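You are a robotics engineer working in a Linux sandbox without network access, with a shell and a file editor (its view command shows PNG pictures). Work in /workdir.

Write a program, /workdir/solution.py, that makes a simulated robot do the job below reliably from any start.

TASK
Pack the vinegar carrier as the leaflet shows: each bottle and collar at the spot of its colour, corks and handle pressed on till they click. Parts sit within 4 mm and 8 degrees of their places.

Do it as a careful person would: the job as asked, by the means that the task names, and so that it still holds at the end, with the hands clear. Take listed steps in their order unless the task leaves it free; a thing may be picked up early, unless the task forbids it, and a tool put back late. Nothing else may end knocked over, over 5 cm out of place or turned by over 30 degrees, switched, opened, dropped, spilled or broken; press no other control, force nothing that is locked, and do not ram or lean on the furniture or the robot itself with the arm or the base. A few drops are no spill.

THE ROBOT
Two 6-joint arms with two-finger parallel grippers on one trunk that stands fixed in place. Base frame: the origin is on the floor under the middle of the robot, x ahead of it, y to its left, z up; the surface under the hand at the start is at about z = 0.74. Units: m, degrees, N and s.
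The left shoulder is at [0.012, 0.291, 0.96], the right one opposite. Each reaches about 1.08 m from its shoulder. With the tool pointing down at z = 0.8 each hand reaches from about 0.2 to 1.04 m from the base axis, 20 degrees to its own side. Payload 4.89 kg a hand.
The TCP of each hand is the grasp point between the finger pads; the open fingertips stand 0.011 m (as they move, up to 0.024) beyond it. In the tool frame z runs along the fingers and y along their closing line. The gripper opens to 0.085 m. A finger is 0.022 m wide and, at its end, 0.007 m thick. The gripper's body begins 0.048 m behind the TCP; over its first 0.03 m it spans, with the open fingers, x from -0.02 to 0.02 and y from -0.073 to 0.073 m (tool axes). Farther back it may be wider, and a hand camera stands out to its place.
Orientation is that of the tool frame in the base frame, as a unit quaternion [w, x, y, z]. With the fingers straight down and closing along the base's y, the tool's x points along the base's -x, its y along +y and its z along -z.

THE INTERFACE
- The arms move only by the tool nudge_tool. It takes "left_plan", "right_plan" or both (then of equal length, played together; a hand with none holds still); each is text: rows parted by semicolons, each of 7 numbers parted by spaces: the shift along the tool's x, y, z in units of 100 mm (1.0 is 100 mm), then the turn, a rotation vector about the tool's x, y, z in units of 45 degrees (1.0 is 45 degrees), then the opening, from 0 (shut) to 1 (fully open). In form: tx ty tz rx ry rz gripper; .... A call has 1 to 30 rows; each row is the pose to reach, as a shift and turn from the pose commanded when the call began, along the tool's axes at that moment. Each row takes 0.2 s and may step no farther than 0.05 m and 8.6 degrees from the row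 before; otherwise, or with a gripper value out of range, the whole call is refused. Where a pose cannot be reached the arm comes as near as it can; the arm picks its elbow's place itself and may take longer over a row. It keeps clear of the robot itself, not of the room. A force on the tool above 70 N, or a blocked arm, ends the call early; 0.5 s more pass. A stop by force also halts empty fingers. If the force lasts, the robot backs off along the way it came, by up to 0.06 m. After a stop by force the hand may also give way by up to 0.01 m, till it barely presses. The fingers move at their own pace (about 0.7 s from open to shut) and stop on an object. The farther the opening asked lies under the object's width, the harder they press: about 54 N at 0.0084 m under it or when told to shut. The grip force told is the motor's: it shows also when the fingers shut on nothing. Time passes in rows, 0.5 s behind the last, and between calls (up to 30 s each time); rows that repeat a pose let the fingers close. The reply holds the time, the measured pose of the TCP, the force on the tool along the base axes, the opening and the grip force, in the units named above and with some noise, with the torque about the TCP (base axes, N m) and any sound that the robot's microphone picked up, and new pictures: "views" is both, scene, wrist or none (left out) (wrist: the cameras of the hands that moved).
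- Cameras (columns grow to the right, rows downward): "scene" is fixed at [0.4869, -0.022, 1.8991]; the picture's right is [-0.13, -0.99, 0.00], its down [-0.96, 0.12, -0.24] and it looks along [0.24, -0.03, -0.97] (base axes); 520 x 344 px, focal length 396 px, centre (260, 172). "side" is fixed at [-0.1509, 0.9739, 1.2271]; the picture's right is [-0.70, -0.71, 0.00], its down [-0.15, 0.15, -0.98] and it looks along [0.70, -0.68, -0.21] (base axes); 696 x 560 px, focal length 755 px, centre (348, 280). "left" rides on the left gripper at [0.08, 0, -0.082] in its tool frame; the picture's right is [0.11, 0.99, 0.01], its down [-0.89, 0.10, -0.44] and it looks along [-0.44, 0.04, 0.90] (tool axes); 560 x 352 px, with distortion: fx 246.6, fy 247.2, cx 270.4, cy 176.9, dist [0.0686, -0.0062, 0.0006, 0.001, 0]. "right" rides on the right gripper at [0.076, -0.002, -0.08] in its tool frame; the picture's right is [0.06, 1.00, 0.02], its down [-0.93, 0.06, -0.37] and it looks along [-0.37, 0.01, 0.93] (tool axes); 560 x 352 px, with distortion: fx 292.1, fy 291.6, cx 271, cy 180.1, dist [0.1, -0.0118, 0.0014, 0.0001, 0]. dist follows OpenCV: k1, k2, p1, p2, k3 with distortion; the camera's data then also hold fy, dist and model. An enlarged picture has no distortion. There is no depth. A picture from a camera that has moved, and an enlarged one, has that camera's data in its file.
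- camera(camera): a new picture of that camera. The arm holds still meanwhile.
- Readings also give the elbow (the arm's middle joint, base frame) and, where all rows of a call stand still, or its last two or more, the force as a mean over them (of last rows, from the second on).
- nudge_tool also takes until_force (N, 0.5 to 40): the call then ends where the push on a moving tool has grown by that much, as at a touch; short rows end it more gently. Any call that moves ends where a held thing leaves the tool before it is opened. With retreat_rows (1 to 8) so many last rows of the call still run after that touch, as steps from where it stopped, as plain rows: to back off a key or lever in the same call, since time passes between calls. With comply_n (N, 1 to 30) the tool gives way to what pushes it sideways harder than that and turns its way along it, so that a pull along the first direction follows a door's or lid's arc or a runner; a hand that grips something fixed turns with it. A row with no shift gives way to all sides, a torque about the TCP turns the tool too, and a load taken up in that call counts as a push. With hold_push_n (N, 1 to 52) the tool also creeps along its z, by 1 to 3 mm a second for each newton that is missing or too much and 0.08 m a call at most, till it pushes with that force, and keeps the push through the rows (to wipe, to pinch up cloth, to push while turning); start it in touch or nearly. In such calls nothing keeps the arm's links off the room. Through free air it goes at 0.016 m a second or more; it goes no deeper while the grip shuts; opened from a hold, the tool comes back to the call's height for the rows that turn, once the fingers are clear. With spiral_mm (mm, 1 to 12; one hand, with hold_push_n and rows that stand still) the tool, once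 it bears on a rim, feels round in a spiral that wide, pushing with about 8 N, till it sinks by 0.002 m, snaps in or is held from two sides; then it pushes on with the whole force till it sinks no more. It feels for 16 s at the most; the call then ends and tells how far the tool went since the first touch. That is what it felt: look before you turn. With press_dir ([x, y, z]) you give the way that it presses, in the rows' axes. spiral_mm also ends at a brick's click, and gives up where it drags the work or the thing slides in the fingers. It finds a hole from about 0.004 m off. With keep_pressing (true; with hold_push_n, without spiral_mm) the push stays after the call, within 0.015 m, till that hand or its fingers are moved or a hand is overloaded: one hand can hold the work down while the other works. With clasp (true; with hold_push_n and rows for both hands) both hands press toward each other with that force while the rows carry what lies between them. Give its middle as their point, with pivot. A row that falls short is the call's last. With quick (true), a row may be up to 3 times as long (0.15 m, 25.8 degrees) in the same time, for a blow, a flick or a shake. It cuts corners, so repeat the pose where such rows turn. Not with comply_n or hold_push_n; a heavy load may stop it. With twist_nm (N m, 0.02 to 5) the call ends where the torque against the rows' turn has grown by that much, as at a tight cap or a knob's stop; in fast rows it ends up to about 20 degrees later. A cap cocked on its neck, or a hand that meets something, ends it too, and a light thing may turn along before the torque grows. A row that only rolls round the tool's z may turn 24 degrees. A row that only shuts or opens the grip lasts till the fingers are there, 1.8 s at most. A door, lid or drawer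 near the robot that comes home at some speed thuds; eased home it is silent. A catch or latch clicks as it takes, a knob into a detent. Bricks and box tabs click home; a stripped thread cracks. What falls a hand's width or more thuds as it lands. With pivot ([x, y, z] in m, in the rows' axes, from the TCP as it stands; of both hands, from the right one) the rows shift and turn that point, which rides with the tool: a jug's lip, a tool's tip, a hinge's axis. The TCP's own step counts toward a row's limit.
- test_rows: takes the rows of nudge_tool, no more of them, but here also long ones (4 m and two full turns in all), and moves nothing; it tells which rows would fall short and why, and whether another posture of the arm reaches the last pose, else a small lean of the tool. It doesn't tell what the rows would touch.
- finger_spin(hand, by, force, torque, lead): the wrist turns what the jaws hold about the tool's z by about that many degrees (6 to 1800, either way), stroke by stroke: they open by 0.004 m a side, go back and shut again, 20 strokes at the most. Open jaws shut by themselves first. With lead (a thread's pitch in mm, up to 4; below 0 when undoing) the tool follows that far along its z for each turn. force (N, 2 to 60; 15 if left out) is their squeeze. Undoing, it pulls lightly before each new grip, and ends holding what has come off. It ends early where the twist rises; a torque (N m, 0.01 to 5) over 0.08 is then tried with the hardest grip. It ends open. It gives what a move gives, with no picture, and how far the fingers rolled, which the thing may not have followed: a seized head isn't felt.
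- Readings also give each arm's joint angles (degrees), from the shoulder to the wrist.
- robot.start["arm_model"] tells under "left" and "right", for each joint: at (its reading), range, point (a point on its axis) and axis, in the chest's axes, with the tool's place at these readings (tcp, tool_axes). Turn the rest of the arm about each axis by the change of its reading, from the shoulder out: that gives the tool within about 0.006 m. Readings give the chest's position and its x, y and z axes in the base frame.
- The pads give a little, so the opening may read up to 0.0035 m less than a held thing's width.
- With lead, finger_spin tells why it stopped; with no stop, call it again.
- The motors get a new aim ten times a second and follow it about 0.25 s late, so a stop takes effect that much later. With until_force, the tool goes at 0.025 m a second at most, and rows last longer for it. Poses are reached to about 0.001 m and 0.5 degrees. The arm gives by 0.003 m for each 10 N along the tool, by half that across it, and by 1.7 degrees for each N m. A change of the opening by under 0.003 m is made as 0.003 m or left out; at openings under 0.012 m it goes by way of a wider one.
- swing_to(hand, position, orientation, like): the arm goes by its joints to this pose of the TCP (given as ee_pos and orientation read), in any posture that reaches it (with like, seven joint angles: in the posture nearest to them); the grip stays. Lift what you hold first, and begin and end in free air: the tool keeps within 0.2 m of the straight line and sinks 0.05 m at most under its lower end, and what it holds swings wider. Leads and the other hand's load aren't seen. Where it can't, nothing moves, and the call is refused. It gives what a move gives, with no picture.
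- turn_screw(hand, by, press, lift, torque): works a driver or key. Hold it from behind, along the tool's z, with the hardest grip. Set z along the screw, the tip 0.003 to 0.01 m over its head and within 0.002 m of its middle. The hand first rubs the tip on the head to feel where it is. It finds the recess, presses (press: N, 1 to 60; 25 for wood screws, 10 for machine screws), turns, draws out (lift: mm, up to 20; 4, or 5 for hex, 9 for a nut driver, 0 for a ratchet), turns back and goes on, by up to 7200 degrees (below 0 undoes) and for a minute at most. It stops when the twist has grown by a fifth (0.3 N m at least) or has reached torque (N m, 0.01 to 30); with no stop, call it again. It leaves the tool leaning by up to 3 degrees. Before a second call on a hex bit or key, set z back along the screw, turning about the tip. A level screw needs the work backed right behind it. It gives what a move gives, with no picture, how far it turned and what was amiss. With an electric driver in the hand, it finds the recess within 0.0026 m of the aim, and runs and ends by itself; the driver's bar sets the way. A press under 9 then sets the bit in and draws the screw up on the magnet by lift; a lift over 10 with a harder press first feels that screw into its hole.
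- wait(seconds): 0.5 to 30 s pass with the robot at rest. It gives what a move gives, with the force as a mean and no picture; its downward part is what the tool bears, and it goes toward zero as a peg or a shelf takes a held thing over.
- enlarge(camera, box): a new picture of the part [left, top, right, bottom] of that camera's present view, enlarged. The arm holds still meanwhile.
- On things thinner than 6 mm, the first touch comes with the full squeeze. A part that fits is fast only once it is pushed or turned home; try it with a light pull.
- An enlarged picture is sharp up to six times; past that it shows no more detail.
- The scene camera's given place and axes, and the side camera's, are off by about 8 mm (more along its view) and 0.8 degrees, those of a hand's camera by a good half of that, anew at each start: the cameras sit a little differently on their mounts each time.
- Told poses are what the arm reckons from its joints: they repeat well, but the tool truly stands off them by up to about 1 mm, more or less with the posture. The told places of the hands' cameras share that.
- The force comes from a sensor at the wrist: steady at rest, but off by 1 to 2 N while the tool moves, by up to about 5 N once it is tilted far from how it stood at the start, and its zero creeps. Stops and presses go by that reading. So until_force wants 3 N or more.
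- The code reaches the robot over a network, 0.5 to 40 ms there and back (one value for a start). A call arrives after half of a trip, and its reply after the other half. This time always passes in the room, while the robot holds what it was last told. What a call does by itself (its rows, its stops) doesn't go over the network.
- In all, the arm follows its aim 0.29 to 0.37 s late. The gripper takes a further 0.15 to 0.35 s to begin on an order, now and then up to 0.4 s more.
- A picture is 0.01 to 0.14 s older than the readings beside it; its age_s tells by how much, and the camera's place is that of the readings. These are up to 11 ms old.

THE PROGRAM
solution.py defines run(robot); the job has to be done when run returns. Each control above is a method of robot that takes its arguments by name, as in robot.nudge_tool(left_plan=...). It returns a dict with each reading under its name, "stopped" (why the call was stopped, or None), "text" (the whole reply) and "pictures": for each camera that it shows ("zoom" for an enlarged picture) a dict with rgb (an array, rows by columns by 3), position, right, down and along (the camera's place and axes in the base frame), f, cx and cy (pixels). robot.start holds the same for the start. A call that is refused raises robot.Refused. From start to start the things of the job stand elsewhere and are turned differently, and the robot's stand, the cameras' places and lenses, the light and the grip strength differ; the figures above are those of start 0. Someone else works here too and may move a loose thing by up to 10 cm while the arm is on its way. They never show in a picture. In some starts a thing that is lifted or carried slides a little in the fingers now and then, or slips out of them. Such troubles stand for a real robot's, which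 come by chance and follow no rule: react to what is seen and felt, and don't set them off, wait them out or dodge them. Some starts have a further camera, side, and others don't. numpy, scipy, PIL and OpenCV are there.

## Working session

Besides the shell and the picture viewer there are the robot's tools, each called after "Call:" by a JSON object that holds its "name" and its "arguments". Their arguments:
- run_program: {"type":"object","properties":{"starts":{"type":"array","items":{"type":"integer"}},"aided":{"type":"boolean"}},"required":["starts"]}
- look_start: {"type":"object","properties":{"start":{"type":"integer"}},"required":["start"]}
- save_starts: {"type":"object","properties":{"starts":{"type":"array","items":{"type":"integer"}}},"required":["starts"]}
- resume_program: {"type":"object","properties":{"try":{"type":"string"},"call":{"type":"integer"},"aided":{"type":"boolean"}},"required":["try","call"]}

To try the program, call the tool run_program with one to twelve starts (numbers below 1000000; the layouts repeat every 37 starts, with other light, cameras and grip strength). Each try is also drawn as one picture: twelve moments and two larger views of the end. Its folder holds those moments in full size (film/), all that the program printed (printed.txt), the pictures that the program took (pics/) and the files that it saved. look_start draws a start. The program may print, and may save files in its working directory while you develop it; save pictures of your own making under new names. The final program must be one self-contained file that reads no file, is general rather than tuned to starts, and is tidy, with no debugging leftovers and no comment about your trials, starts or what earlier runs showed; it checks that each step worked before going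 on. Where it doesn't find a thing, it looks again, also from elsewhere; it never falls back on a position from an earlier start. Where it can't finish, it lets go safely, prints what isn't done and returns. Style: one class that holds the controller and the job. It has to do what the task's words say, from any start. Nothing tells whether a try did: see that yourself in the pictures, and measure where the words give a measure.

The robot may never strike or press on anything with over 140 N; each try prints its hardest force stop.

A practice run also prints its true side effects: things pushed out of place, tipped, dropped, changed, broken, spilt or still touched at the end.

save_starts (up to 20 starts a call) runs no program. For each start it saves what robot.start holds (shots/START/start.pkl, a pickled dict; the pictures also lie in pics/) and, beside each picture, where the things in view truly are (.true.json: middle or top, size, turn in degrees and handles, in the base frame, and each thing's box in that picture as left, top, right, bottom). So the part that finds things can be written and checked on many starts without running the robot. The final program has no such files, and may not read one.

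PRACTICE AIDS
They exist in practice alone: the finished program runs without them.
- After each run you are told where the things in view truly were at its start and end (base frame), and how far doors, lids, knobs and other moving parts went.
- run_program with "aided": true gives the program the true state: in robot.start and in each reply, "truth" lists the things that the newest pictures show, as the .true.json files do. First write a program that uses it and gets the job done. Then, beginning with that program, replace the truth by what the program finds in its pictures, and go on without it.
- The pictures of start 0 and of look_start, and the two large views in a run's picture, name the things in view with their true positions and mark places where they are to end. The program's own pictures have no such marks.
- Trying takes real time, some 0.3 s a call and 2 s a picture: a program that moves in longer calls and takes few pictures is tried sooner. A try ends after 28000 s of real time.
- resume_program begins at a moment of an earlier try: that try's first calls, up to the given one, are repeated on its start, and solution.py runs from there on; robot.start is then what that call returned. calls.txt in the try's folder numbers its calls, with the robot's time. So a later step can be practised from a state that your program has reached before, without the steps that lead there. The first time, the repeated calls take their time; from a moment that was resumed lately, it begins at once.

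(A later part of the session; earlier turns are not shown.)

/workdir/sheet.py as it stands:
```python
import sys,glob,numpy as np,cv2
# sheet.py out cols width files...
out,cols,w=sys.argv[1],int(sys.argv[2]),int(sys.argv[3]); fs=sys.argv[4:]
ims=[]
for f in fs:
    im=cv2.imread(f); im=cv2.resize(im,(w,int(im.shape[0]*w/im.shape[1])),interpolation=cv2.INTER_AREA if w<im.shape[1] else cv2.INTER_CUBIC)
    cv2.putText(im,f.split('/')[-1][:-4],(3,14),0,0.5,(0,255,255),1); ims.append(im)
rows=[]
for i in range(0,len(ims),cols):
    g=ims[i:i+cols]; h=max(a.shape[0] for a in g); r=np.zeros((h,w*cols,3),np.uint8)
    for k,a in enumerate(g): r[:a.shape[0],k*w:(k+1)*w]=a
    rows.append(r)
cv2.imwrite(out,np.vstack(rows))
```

```bash
cd /workdir && cp solution.py v/solution_039.py; ls runs/039_start32/film; ls runs/039_start32/pics | grep png | tail -5; ls runs/039_start501/pics | grep png | tr '\n' ' ' | sed 's/.png//g' | cut -c1-1800; cat runs/039_start501/pics/$(ls runs/039_start501/pics | grep json | head -1) | head -c 600
```

```text
00_0s.png
01_19s.png
02_44s.png
03_81s.png
04_108s.png
05_139s.png
06_174s.png
07_222s.png
08_282s.png
09_369s.png
10_458s.png
11_545s.png
432_zoom.png
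436_zoom.png
440_zoom.png
441_zoom.png
450_zoom.png
000_left 000_right 000_scene 000_side 004_scene 005_zoom 006_zoom 007_zoom 008_zoom 009_zoom 010_zoom 012_zoom 013_zoom 014_zoom 015_zoom 016_zoom 017_zoom 018_zoom 019_scene 032_zoom 035_zoom 038_zoom 041_zoom 044_zoom 047_zoom 048_right 049_zoom 051_scene 053_right 054_zoom 056_zoom 059_right 060_zoom 062_zoom 067_right 068_zoom 070_zoom 073_right 074_zoom 075_zoom 076_zoom 081_left 082_zoom 086_right 088_right 089_zoom 093_left 095_left 099_right 102_left 103_zoom 107_zoom 108_right 109_zoom 110_zoom 112_scene 114_right 115_zoom 116_zoom 117_zoom 121_right 125_right 126_zoom 129_right 130_zoom 131_zoom 132_zoom 136_left 137_zoom 140_right 141_zoom 144_right 145_zoom 146_zoom 149_zoom 154_zoom 161_zoom 162_right 163_zoom 171_zoom 174_zoom 177_zoom 180_zoom 182_zoom 184_zoom 185_left 186_zoom 189_zoom 194_zoom 197_zoom 198_zoom 206_zoom 208_zoom 209_zoom 210_zoom 213_zoom 214_left 215_zoom 218_zoom 222_zoom 224_zoom 231_zoom 232_left 235_zoom 239_zoom 242_zoom 243_zoom 252_zoom 254_zoom 255_zoom 256_zoom 258_zoom 259_zoom 260_zoom 262_zoom 263_zoom 264_zoom 266_zoom 267_zoom 268_zoom 270_zoom 271_left 272_zoom 276_zoom 280_zoom 283_zoom 284_zoom 293_zoom 295_zoom 296_zoom 297_zoom 300_zoom 301_right 302_zoom 303_zoom 306_zoom 318_zoom 322_zoom 323_zoom 325_zoom 326_zoom 329_zoom 334_zoom 336_zoom 337_right 338_zoom 339_zoom 343_zoom 356_zoom 360_zoom 361_zoom 363_zoom 364_zoom 368_zoom 373_zoom 375_scene 376_zoom 378_right 379_zoom 380_zoom 381_zoom 383_zoom 384_right 385_zoom 386_zoom 390_zoom 398_zoom 399_right 400_zoom 401_zoom 404_zoom 408_zoom 409_right 410_zoom 411_zoom 412_zoom 415_zoom 423_zoom 424_right 425_zoom 426_zoom 427_zoom 431_zoom 434_zoom 435_right 436_zoom 437_zoom 438_zoom 439_zoom 442_zoom 445_zoom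 446_right 447_zoom 448_zoom 449_zoom 453_zoom 461_
{"position": [0.4727, 0.0779, 1.1381], "right": [-0.0054, 1.0, 0.0054], "down": [0.9196, 0.0029, 0.393], "along": [0.3929, 0.0071, -0.9196], "f": 271.9, "cx": 282.6, "cy": 169.3, "fy": 272.1, "dist": [0.0468, -0.0211, 0.0, -0.0005, 0], "model": "radial", "age_s": 0.027}
```

```bash
cd /workdir && P=runs/039_start501/pics; python3 sheet.py v/s7.png 3 440 $P/004_scene.png $P/014_zoom.png $P/048_right.png $P/054_zoom.png $P/379_zoom.png $P/390_zoom.png runs/039_start32/film/11_545s.png runs/039_start32/pics/441_zoom.png runs/039_start33/film/11_*.png
```

```text
(no output)
```

View /workdir/v/s7.png

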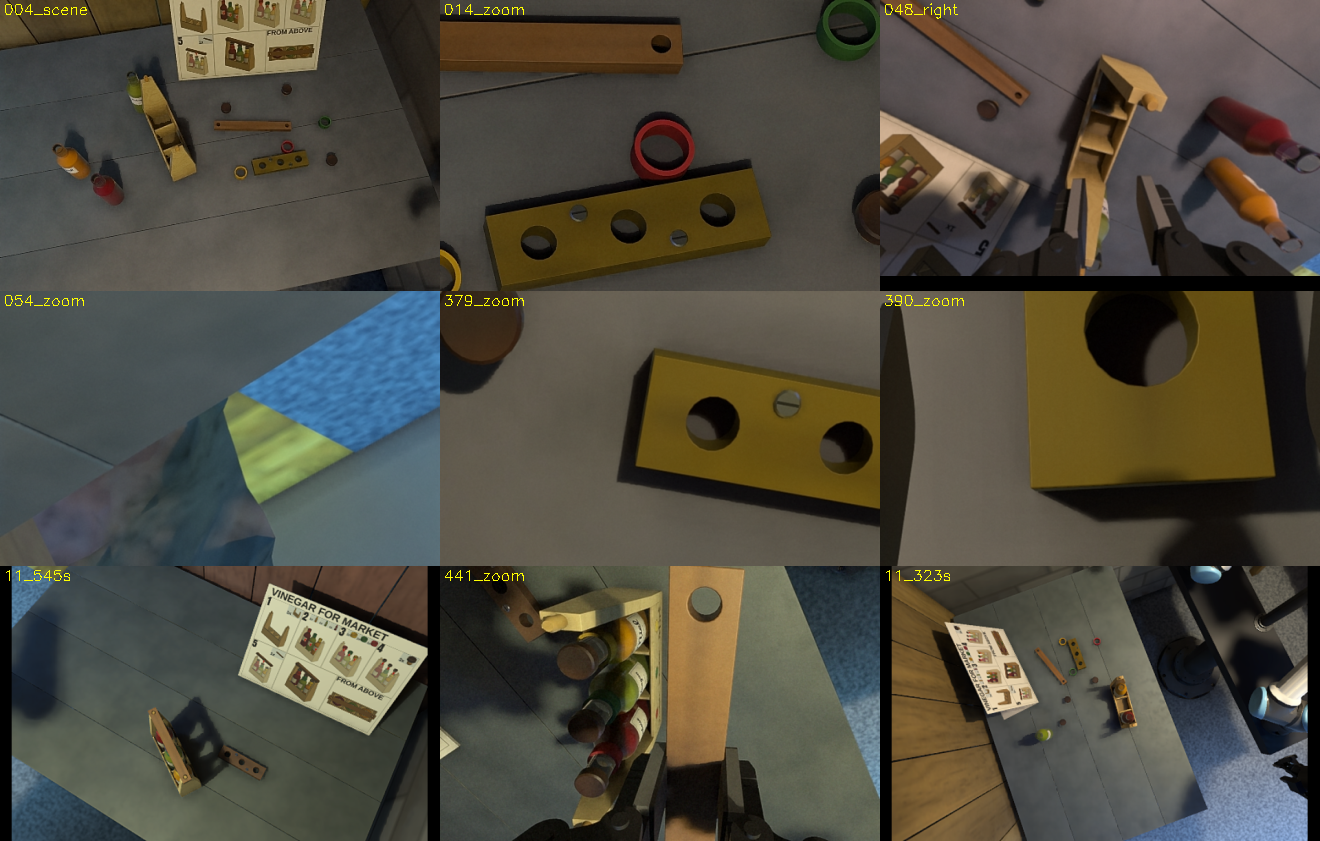

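```bash
cd /workdir && ls && wc -l src/*.py && cat build.sh lg.sh && cat src/a_shapes.py
```

```text
bench.py
build.sh
data.py
dbg.py
debug_tail.py
e1.py
e10.py
e2.py
e3.py
e4.py
e5.py
e6.py
e7.py
e8.py
e9.py
ed.py
final.py
lab.py
lab2.py
lab3.py
lab_data.py
lg.sh
lib0.py
mont.py
mont2.py
p1.py
p10.py
p2.py
p3.py
p4.py
p5.py
p6.py
p7.py
p8.py
p9.py
pics
q1.py
q2.py
q3.py
q4.py
q5.py
q6.py
rp.py
runs
sheet.py
shots
solution.py
src
src_v1
st.py
start0
t1.py
t2.py
t3.py
t4.py
t5.py
t6.py
t7.py
t8.py
t9.py
u1.py
u2.py
u3.py
u4.py
u5.py
u6.py
v
w1.py
w10.py
w11.py
w12.py
w13.py
w14.py
w15.py
w16.py
w17.py
w18.py
w19.py
w2.py
w20.py
w21.py
w22.py
w23.py
w24.py
w3.py
w4.py
w5.py
w6.py
w7.py
w8.py
w9.py
x1_tail.py
x2_tail.py
  298 src/a_shapes.py
  235 src/b_vision.py
  170 src/c_find.py
  145 src/d_arms.py
  984 src/e_job.py
 1832 total
#!/bin/sh
cd /workdir
cat src/*.py > final.py
if [ "$1" = final ]; then cp final.py solution.py; else sed 's/  share=max(/  shown=shown, share=max(/' final.py | cat - debug_tail.py > solution.py; fi
python3 -c "import solution"
#!/bin/sh
# lg.sh run from to
awk -v a=$2 -v b=$3 '$1>=a && $1<=b' /workdir/runs/$1/log.txt | sed 's/^ *//; s/ off \[[^]]*\] \[[^]]*\]//; s/stopped in row/row/; s/(left hand)//; s/(right hand)//; s/{.until_force.: /uf/; s/\[ */[/g; s/,//g; s/move //; s/measure /M /' | tr -s ' ' | cut -d' ' -f1,3- | cut -c1-150
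"""Packs the vinegar carrier: bottles, collars, corks, handle.

Things are found by fitting their outlines to the edges in the pictures: first in the
scene camera, then from close by in the hand cameras, whose mounts are measured on the
carrier. Lengths are in metres and angles in degrees; a pose is a 4 x 4 matrix.
"""
from contextlib import suppress
from copy import copy
from itertools import islice, permutations, product
from types import SimpleNamespace

import cv2
import numpy as np
from scipy.spatial import ConvexHull, cKDTree
from scipy.spatial.transform import Rotation

MM = 0.001
COLOURS = ("red", "green", "yellow")

# Proportions of the kit; its common scale is measured at each start.
FLOOR, WALL, POST_TOP, PEG_TOP = 8 * MM, 61 * MM, 204.5 * MM, 221 * MM
CELL_PITCH, POST_AT = 62 * MM, 96.5 * MM
BOTTLE_RADIUS, BOTTLE_HEIGHT, COLLAR_SEAT = 26 * MM, 172 * MM, 134 * MM
LABEL_RADIUS, LABEL_HEIGHTS, LABEL_ARC = 26.5 * MM, (56 * MM, 98 * MM), 112
CORK_STEM = 16 * MM


# ---------------------------------------------------------------- poses

def pose_of(place=(0, 0, 0), turn=(0, 0, 0)):
    """Pose from a position and a rotation vector."""
    pose = np.eye(4)
    pose[:3, :3] = cv2.Rodrigues(np.radians(np.asarray(turn, float)))[0]
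    pose[:3, 3] = place
    return pose


def inverse(pose):
    return np.linalg.inv(pose)


def apply(pose, points):
    return np.asarray(points) @ pose[:3, :3].T + pose[:3, 3]


def shifted(pose, shift):
    return pose_of(shift) @ pose


def at_height(pose, z):
    return shifted(pose, (0, 0, z - pose[2, 3]))


def turned_about(pose, point, turn):
    return pose_of(point, turn) @ shifted(pose, -point)


def turned_in_place(pose, turn):
    return turned_about(pose, pose[:3, 3], turn)


def turn_of(pose):
    return Rotation.from_matrix(pose[:3, :3]).as_rotvec(degrees=True)


def bearing(vector):
    return float(np.degrees(np.arctan2(vector[1], vector[0])))


def toward(angle):
    return np.array([np.cos(np.radians(angle)), np.sin(np.radians(angle)), 0.0])


def wrapped(angle, period=360):
    return (angle + period / 2) % period - period / 2


def heading_of(pose):
    return bearing(pose[:3, 1]) - 90


def tilt_of(pose):
    return float(np.degrees(np.arccos(np.clip(pose[2, 2], -1, 1))))


def length(vectors):
    return np.linalg.norm(vectors, axis=-1)


def apart(a, b):
    """Level distance between two poses."""
    return float(length(a[:2, 3] - b[:2, 3]))


def unit(vectors):
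    return vectors / (length(vectors)[..., None] + 1e-12)


def grid(xs, ys):
    return np.array([(x, y, 0.0) for x in xs for y in ys])


def disc(radius, step):
    """Level offsets on a grid within a radius, nearest first."""
    ticks = np.arange(-(radius // step), radius // step + 1) * step
    offsets = grid(ticks, ticks)
    offsets = offsets[length(offsets) <= radius + 1e-9]
    return offsets[np.argsort(length(offsets), kind="stable")]


# ---------------------------------------------------------------- shapes (built in mm)

def solid(corners):
    """Convex body, as its corners and its bounding planes."""
    corners = np.asarray(corners, float) * MM
    planes = np.unique(ConvexHull(corners).equations.round(7), axis=0)
    return SimpleNamespace(corners=corners, planes=planes)


def block(xs, ys, zs):
    return solid([(x, y, z) for x in xs for y in ys for z in zs])


def ring(radius, z, x=0.0, count=36):
    """Points and tangents of a level circle."""
    angles = np.arange(count) * 2 * np.pi / count
    cos, sin = np.cos(angles), np.sin(angles)
    return np.c_[x + radius * cos, radius * sin, z + 0 * cos, -sin, cos, 0 * cos]


def polyline(*corners, step=5.0):
    """Points and tangents along straight edges."""
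    parts = []
    for a, b in zip(np.array(corners[:-1], float), np.array(corners[1:], float)):
        count = max(3, int(length(b - a) / step))
        along = (np.arange(count)[:, None] + 1) / (count + 1)
        parts.append(np.c_[a + along * (b - a), np.tile(unit(b - a), (count, 1))])
    return np.vstack(parts)


def turned(*profile, x=0.0):
    """Convex body of revolution from (radius, z) pairs."""
    return solid(np.vstack([ring(radius, z, x, 20)[:, :3] for radius, z in profile]))


def placed(bodies, pose, scale=1.0):
    """The bodies of a shape in the base frame."""
    result = []
    for body in bodies:
        normals = body.planes[:, :3] @ pose[:3, :3].T
        result.append(SimpleNamespace(corners=apply(pose, body.corners * scale),
                                      planes=np.c_[normals, body.planes[:, 3] * scale - normals @ pose[:3, 3]]))
    return result


def shape(solids, edges, skin, flanks=(), turns=(0,), grip=(0, 0), frame=np.eye(4)):
    """A thing's model.

    solids, edges, skin: its bodies, its sharp edges, and points that bear its colour
    flanks: conical faces (x, lower radius, lower z, upper radius, upper z, samples)
    turns: the ways in which it may be turned on the table
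    grip: its width between the pads, and the pads' height over its foot
    frame: where its own axes are, if it lies tipped over
    """
    corners = np.vstack([body.corners for body in solids])
    middle, half = (corners.min(0) + corners.max(0)) / 2, np.ptp(corners, axis=0) / 2
    around = np.vstack([middle * (1, 1, 0) + ring(1.3, 0, count=16)[:, :3].clip(-1, 1) * (half + gap)
                        for gap in (0.015, 0.07)])
    edges, skin = np.vstack(edges) * [MM, MM, MM, 1, 1, 1], np.vstack(skin)[:, :3] * MM
    return SimpleNamespace(solids=solids, edges=edges, flanks=flanks, skin=skin, around=around,
                           points=np.vstack([edges[::2, :3], skin]), turns=turns, round=len(turns) == 1,
                           corners=corners, middle=middle, half=half, radius=length(corners - middle).max(),
                           width=grip[0] * MM, pad=grip[1] * MM, frame=frame, tipped=tilt_of(frame) > 1, cargo=[])


def tipped(model, tip, turns, grip):
    """A model as it lies after tipping over."""
    corners = apply(pose_of(turn=tip), model.corners)
    frame = pose_of(-corners.min(0) - np.ptp(corners, axis=0) * (0.5, 0.5, 0), tip)
    solids = placed(model.solids, frame)
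    edges = np.c_[apply(frame, model.edges[:, :3]) / MM, model.edges[:, 3:] @ frame[:3, :3].T]
    body = solids[0].corners / MM
    skin = [body.mean(0) + part * (body[::3] - body.mean(0)) for part in (0.25, 0.5, 0.75)]
    return shape(solids, [edges], skin, model.flanks, turns, grip, frame)


def carrier_shape():
    top, rim = 204.5, 61
    gable = [(-33.3, 0), (-33.7, 67), (-13.9, top), (13.9, top), (33.7, 67), (33.3, 0)]
    solids, edges, skin, flanks = [block((-102.5, 102.5), (-33.3, 33.3), (0, 8))], [], [], []
    for side in (-1, 1):
        inner, outer, peg = side * 90.5, side * 102.5, side * 96.5
        wall, divider = (side * 29.6, side * 33.7), (side * 29.5, side * 33.4)
        solids += [solid([(x, y, z) for x in (inner, outer) for y, z in gable]),
                   block((-inner, inner), wall, (8, rim)),
                   block(divider, (-29.6, 29.6), (0, 59.5)),
                   turned((5, top), (5, 218), (3.5, 221), x=peg)]
        edges += [polyline(*[(outer, y, z) for y, z in gable + gable[:1]]),
                  polyline(*[(inner, y, z) for y, z in gable[1:-1]]),
                  polyline((-outer, side * 33.3, 0), (outer, side * 33.3, 0), step=8),
                  ring(3.5, 221, peg, 10)]
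        edges += [polyline((inner, y, top), (outer, y, top)) for y in (-13.9, 13.9)]
        edges += [polyline((-inner, y, rim), (inner, y, rim)) for y in wall]
        edges += [polyline((x, -29.6, 59.5), (x, 29.6, 59.5)) for x in divider]
        skin += [polyline((-inner, side * 31, rim), (inner, side * 31, rim), step=25),
                 polyline((peg, 0, 40), (peg, 0, top), step=25)]
        flanks.append((peg, 5, top, 5, 218, 3))
    return shape(solids, edges, skin, flanks, range(0, 180, 6), grip=(12, 181))


def bottle_shape():
    body, shoulder, neck, foot, top = 26, 110.5, 12.5, 136, 172
    return shape([turned((body, 0), (body, shoulder), (neck, foot)), turned((neck, foot), (neck, top))],
                 [ring(neck, top), ring(10.5, top), ring(body, shoulder), ring(body, 2, count=16)],
                 [ring(21, 121, count=16)],
                 [(0, body, 10, body, shoulder, 12), (0, body, shoulder, neck, foot, 4),
                  (0, neck, foot, neck, top, 8)], grip=(25, 156))


def collar_shape():
    return shape([turned((16.5, 0), (16.5, 16))], [ring(radius, z) for radius in (16.5, 13.5) for z in (0, 16)],
                 [ring(15, 16, count=16)], [(0, 16.5, 0, 16.5, 16, 4)], grip=(33, 14))


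def cork_shape():
    return shape([turned((15, 17), (15, 26), (13.5, 28)), turned((7.5, 0), (9, 2), (9, 17))],
                 [ring(15, 26), ring(15, 17), ring(13.5, 28, count=18), ring(7.5, 0, count=18)],
                 [ring(10, 28, count=10), ring(4, 28, count=4)],
                 [(0, 15, 17, 15, 26, 3), (0, 9, 2, 9, 17, 5)], grip=(30, 24))


def leaflet_shape():
    sheet = [(-210, 0, 4), (210, 0, 4), (210, 148, 261), (-210, 148, 261)]
    return shape([solid(sheet + [(x, y, 0) for x in (-210, 210) for y in (0, 190)])],
                 [polyline(*sheet, sheet[0], step=12)],
                 [polyline((-210, 148 * up, 4 + 257 * up), (210, 148 * up, 4 + 257 * up), step=25)
                  for up in np.linspace(0.03, 0.97, 10)], turns=range(-140, -39, 4))


def bar_shape(half_length, half_width, height, holes, hole_radius):
    corners = [(-half_length, -half_width), (half_length, -half_width),
               (half_length, half_width), (-half_length, half_width)]
    edges = [ring(hole_radius, height, x, 20) for x in holes]
    for index, (a, b) in enumerate(zip(corners, corners[1:] + corners[:1])):
        edges += [polyline((*a, height), (*b, height), step=2.5 if index % 2 else 6),
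                  polyline((*a, height), (*a, 0), (*b, 0), step=8)]
    skin = [polyline((-half_length, y, height), (half_length, y, height), step=18)
            for y in (-0.6 * half_width, 0.6 * half_width)]
    return shape([block((-half_length, half_length), (-half_width, half_width), (0, height))],
                 edges, skin, turns=range(0, 180, 6), grip=(2 * half_width, 14))


SHAPES = {"carrier": carrier_shape(), "bottle": bottle_shape(), "collar": collar_shape(),
          "cork": cork_shape(), "handle": bar_shape(108.5, 12, 16, (-96.5, 96.5), 5.3),
          "rack": bar_shape(74.5, 20, 20, (-49.7, 0, 49.7), 9.5), "leaflet": leaflet_shape()}
TIPPED = {"bottle": [tipped(SHAPES["bottle"], (0, 90, 0), range(0, 360, 6), (52, 72))],
          "collar": [tipped(SHAPES["collar"], (0, 90, 0), range(0, 180, 12), (33, 8))],
          "cork": [tipped(SHAPES["cork"], (0, tip, 0), range(0, 360, step), (30, 24))
                   for tip, step in ((69, 15), (90, 15), (180, 360))]}
LANDMARKS = ("leaflet", "carrier")      # large enough to have their sizes measured
LOOKALIKES = {"collar": SHAPES["cork"], "cork": SHAPES["collar"]}


def hidden(points, eye, bodies):
    """Which points have one of the bodies between them and the eye."""
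    result = np.zeros(len(points), bool)
    for body in bodies:
        outside = points @ body.planes[:, :3].T + body.planes[:, 3] + 0.15 * MM
        rate = (eye - points) @ body.planes[:, :3].T + 1e-12
        crossing = -outside / rate
        enters = np.where(rate < 0, crossing, 0).max(1).clip(min=0)
        leaves = np.where(rate > 0, crossing, 1).min(1).clip(max=1)
        result |= enters < leaves
    return result


def gap_to(points, bodies):
    """About how far each point lies from the nearest body."""
    gaps = [(points @ body.planes[:, :3].T + body.planes[:, 3]).max(-1) for body in bodies]
    return np.min([np.ones(points.shape[:-1]), *gaps], 0)


def outline(model, eye):
    """Points and tangents of the edges that show from the eye, all in the shape's frame."""
    parts, own_eye = [model.edges], apply(inverse(model.frame), eye)
    for *cone, count in model.flanks:
        x, r0, z0, r1, z1 = np.array(cone) * MM
        off = own_eye[:2] - (x, 0)
        cosine = (r0 + (r1 - r0) * (own_eye[2] - z0) / (z1 - z0)) / (length(off) + 1e-9)
        if abs(cosine) < 0.9:
            for side in (-1, 1):
                out = toward(bearing(off) + side * np.degrees(np.arccos(cosine)))
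                a, b = apply(model.frame, [out * r0 + (x, 0, z0), out * r1 + (x, 0, z1)])
                along = (np.arange(count)[:, None] + 0.5) / count
                parts.append(np.c_[a + along * (b - a), np.tile(unit(b - a), (count, 1))])
    edges = np.vstack(parts)
    edges = edges[length(np.cross(edges[:, 3:], unit(eye - edges[:, :3]))) > 0.15]
    return edges[~hidden(edges[:, :3], eye, model.solids + model.cargo)]
```

```bash
cd /workdir && cat src/c_find.py
```

```text
# ---------------------------------------------------------------- finding things

FAR_LIMIT = 1.16    # no hand reaches farther ahead
# Colour against the table's: hue, how far it may stray, and the least saturation.
PAINTS = {"carrier": (65, 15, 0.35), "handle": (58, 18, 0.4), "rack": (50, 25, 0.3), "cork": (32, 32, 0.16),
          "red bottle": (22, 20, 0.4), "yellow bottle": (74, 20, 0.55), "green bottle": (82, 20, 0.55),
          "red collar": (18, 18, 0.4), "yellow collar": (75, 15, 0.55), "green collar": (150, 35, 0.22)}


def make_thing(kind, colour=None):
    """`model` is the shape as it lies; `labelled` tells that its x axis points to its label; `moves` and
    `misses` count how often it was stood elsewhere and looked for in vain; `tried` lists grips;
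    `balked` tells that it was pressed without a click."""
    model = copy(SHAPES[kind])
    return SimpleNamespace(kind=kind, colour=colour, name=f"{colour} {kind}" if colour else kind,
                           upright=model, model=model, pose=None, scale=1.0, warmth=0.0, moves=0, misses=0, tried=[],
                           known=False, labelled=False, seated=False, clicked=False, balked=False, done=False)


def ways_to_lie(thing):
    """A thing that hasn't been seen yet is first looked for upright."""
    return [thing.upright, *(TIPPED.get(thing.kind, []) if thing.pose is not None or thing.misses else [])]


def width_of(thing):
    return thing.model.width * thing.scale


def frame_of(model, scale):
    return shifted(model.frame, model.frame[:3, 3] * (scale - 1))


def own_pose(thing):
    """The pose of the thing's own axes, however it lies."""
    return thing.pose @ frame_of(thing.model, thing.scale)


def bodies_of(things):
    return [body for thing in things for body in placed(thing.model.solids, thing.pose, thing.scale)]


def chroma(view):
    """Red against green and yellow against blue, without the picture's colour cast."""
    if "chroma" not in view.cache:
        red, green, blue = cv2.split(np.log(cv2.GaussianBlur(view.rgb.astype(np.float32), (0, 0), 0.8) + 6))
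        parts = [part - np.median(part[::3, ::3]) for part in (red - green, (red + green) / 2 - blue)]
        view.cache["chroma"] = cv2.merge(parts)
    return view.cache["chroma"]


def paint_map(view, thing, bodies=()):
    """1 where the picture has the thing's colour, -1 where it hasn't, 0 where other things cover it."""
    if thing.kind == "leaflet":
        light = cv2.morphologyEx(view.rgb.min(2), cv2.MORPH_CLOSE, np.ones((13, 13), np.uint8))
        match = light > 0.8 * np.percentile(light, 98)
    else:
        hue, stray, least = PAINTS[thing.name]
        strengths, hues = cv2.cartToPolar(*cv2.split(chroma(view)), angleInDegrees=True)
        off = np.abs(wrapped(hues - hue))
        match = (1 + (stray - off) / 10).clip(0, 1) * (1.5 * strengths / least - 0.5).clip(0, 1)
    paint = 2 * match.astype(np.float32) - 1
    for body in [*bodies, *view.blinds]:
        corners = project(view, body.corners).clip(-1e4, 1e4)
        cv2.fillConvexPoly(paint, cv2.convexHull(corners.round().astype(np.int32)), 0)
    return without_border(paint)


def likely_poses(view, model, scale, paint, places, count):
    """The poses, among the places, at which a thing's colour stands out best."""
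    places = places[in_frame(view, project(view, places + model.skin[0] * (0, 0, 1)))]
    if not len(places):
        return []

    def painted(points, turn):
        offsets = apply(pose_of(turn=(0, 0, turn)), points * scale)
        return sample(paint, project(view, places[:, None] + offsets)).mean(1)

    scores = np.array([painted(model.skin, turn) - painted(model.around, turn) for turn in model.turns])
    best, poses = scores.max(0), []
    while len(poses) < count and best.max() > 0.45:
        index = best.argmax()
        poses.append(pose_of(places[index], (0, 0, model.turns[scores[:, index].argmax()])))
        best[length(places - places[index]) < 0.022] = -1
    return poses


def sightings(view, thing, table, bodies):
    """Fits of the thing anywhere on the table, the likeliest first. Each has a `merit` for its
    outline and colour, and the `warmth` of that colour, which is red against green."""
    results = []
    paint = paint_map(view, thing, [body for body in bodies if body.corners[:, 2].max() > table + 0.04])

    def free(places):
        near = (places[..., 0] < FAR_LIMIT) | (thing.kind == "leaflet")
        return near & (gap_to(places + (0, 0, 0.012), bodies) > 0.007)

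    for model in ways_to_lie(thing):
        places = disc(0.66, 0.004 + model.radius / 20) + (0.8, 0, table)
        step = 0.002 + model.radius / 60
        poses = likely_poses(view, model, thing.scale, paint, places[free(places)], 40 if model.round else 10)
        guesses = [search(view, model, swung(model, pose, 0.7 / model.radius), thing.scale,
                          disc(5.5 * step, step), step)[0] for pose in poses]
        guesses = sorted((guess for guess in guesses if free(guess[1][:3, 3])), key=lambda guess: -guess[0])
        for _, pose in guesses[:6]:
            slack = (9, 9, 0, 0, 0, 0, 0) if model.round else (9, 9, 0, 0, 0, 3, 3)
            result = fit([view], model, pose, thing.scale, slack, bodies, np.array([2, 1.5, 1, 0.7, 0.5]) * step / MM)
            skin = project(view, apply(result.pose, model.skin * result.scale))[None]
            painted = sample(paint, skin)[0]
            share = painted.clip(min=0).sum() / (np.abs(painted).sum() + 1)
            red, green, _ = painted.clip(min=0.01) @ sample(view.rgb, skin)[0] + 1
            result.warmth = red / green
            colour = share if thing.kind == "leaflet" else min(1, 0.2 + 1.5 * share)
            result.merit = (result.weakest if model.tipped else result.support) * min(1, result.share / 0.6) * colour
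            results.append(result)
    results.sort(key=lambda result: -result.merit)
    return [result for index, result in enumerate(results)
            if all(apart(result.pose, better.pose) > 0.012 for better in results[:index])]


def spot_votes(view, carrier, bodies):
    """For each long wall in view, how clearly it shows each order of the coloured spots."""
    hues = {"red": 0, "green": 175, "yellow": 80}
    patch = disc(3 * MM, MM)[:, (0, 2, 1)]
    eye, votes = view.pose[:3, 3], {}
    for side in (-1, 1):
        spots = np.array([(cell * CELL_PITCH, side * 34.5 * MM, 43 * MM) for cell in (-1, 0, 1)])
        points = [apply(carrier.pose, (spots[:, None] + patch + (beside, 0, 0)) * carrier.scale)
                  for beside in (0, -16 * MM, 16 * MM)]
        pixels = [project(view, patches) for patches in points]
        if side * unit(eye - points[0][1, 0]) @ carrier.pose[:3, 1] > 0.15:
            shown = in_frame(view, pixels[0][:, 0]) & ~hidden(points[0][:, 0], eye, [*view.blinds, *bodies])
            spot, before, after = (np.median(sample(chroma(view), patches), axis=1) for patches in pixels)
            contrast = (spot - (before + after) / 2) * shown[:, None]
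            for order in permutations(COLOURS):
                votes[side, order] = sum(min(0.3, seen @ toward(hues[colour])[:2])
                                         for colour, seen in zip(order, contrast))
    return votes


def label_bearing(view, bottle, bodies, expected=None):
    """The way that a bottle's label faces, or None if the view shows neither of its ends.
    On the unrolled glass, an end is an upright edge at which the label's two level edges stop.
    A fainter one will do if it agrees with the expected way."""
    eye, foot = view.pose[:3, 3], bottle.pose[:3, 3]
    low, high = LABEL_HEIGHTS
    angles = bearing(eye - foot) + np.arange(-70, 71)
    circle = LABEL_RADIUS * np.array([toward(angle) for angle in angles])
    points = foot + bottle.scale * np.array([circle + (0, 0, z) for z in np.linspace(low - 5 * MM, high + 5 * MM, 53)])
    pixels = project(view, points)
    blocked = hidden(points[::4].reshape(-1, 3), eye, [*view.blinds, *bodies]).reshape(-1, len(angles))
    shown = in_frame(view, pixels).all(0) & ~blocked.any(0)
    glass, floor = sample(view.layers, pixels), 2.5 * edge_noise(view)
    level = length(np.gradient(cv2.blur(glass, (7, 1)), axis=0))
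    level = np.array([level[2:9].max(0), level[-9:-2].max(0)])
    level = (level ** 2 / (level ** 2 + floor ** 2)).mean(0)
    upright = np.percentile(length(np.gradient(cv2.blur(glass, (1, 7)), axis=1))[9:-9], 30, axis=0)
    ends = [(0, 0, 0)]
    for at, side in product(range(20, 121), (-1, 1)):
        if shown[at - 15:at + 16].all():
            stop = level[at + side * np.arange(3, 18)].mean() - level[at - side * np.arange(4, 14)].mean()
            agrees = expected is not None and abs(wrapped(angles[at] + side * LABEL_ARC / 2 - expected)) < 15
            ends.append((stop * upright[at] / (upright[at] + floor) + 0.24 * agrees, at, side))
    score, at, side = max(ends)
    paleness = sample(view.rgb, pixels).min(2)[:, at + side * np.arange(3, 18)]
    if score < 0.54 or np.median(paleness[9:-9]) < np.median(paleness[[0, -1]]):
        return None
    near = np.arange(-10, 11)
    return angles[at] + near[(upright[at + near] / (1 + np.abs(near) / 3)).argmax()] + side * LABEL_ARC / 2
```

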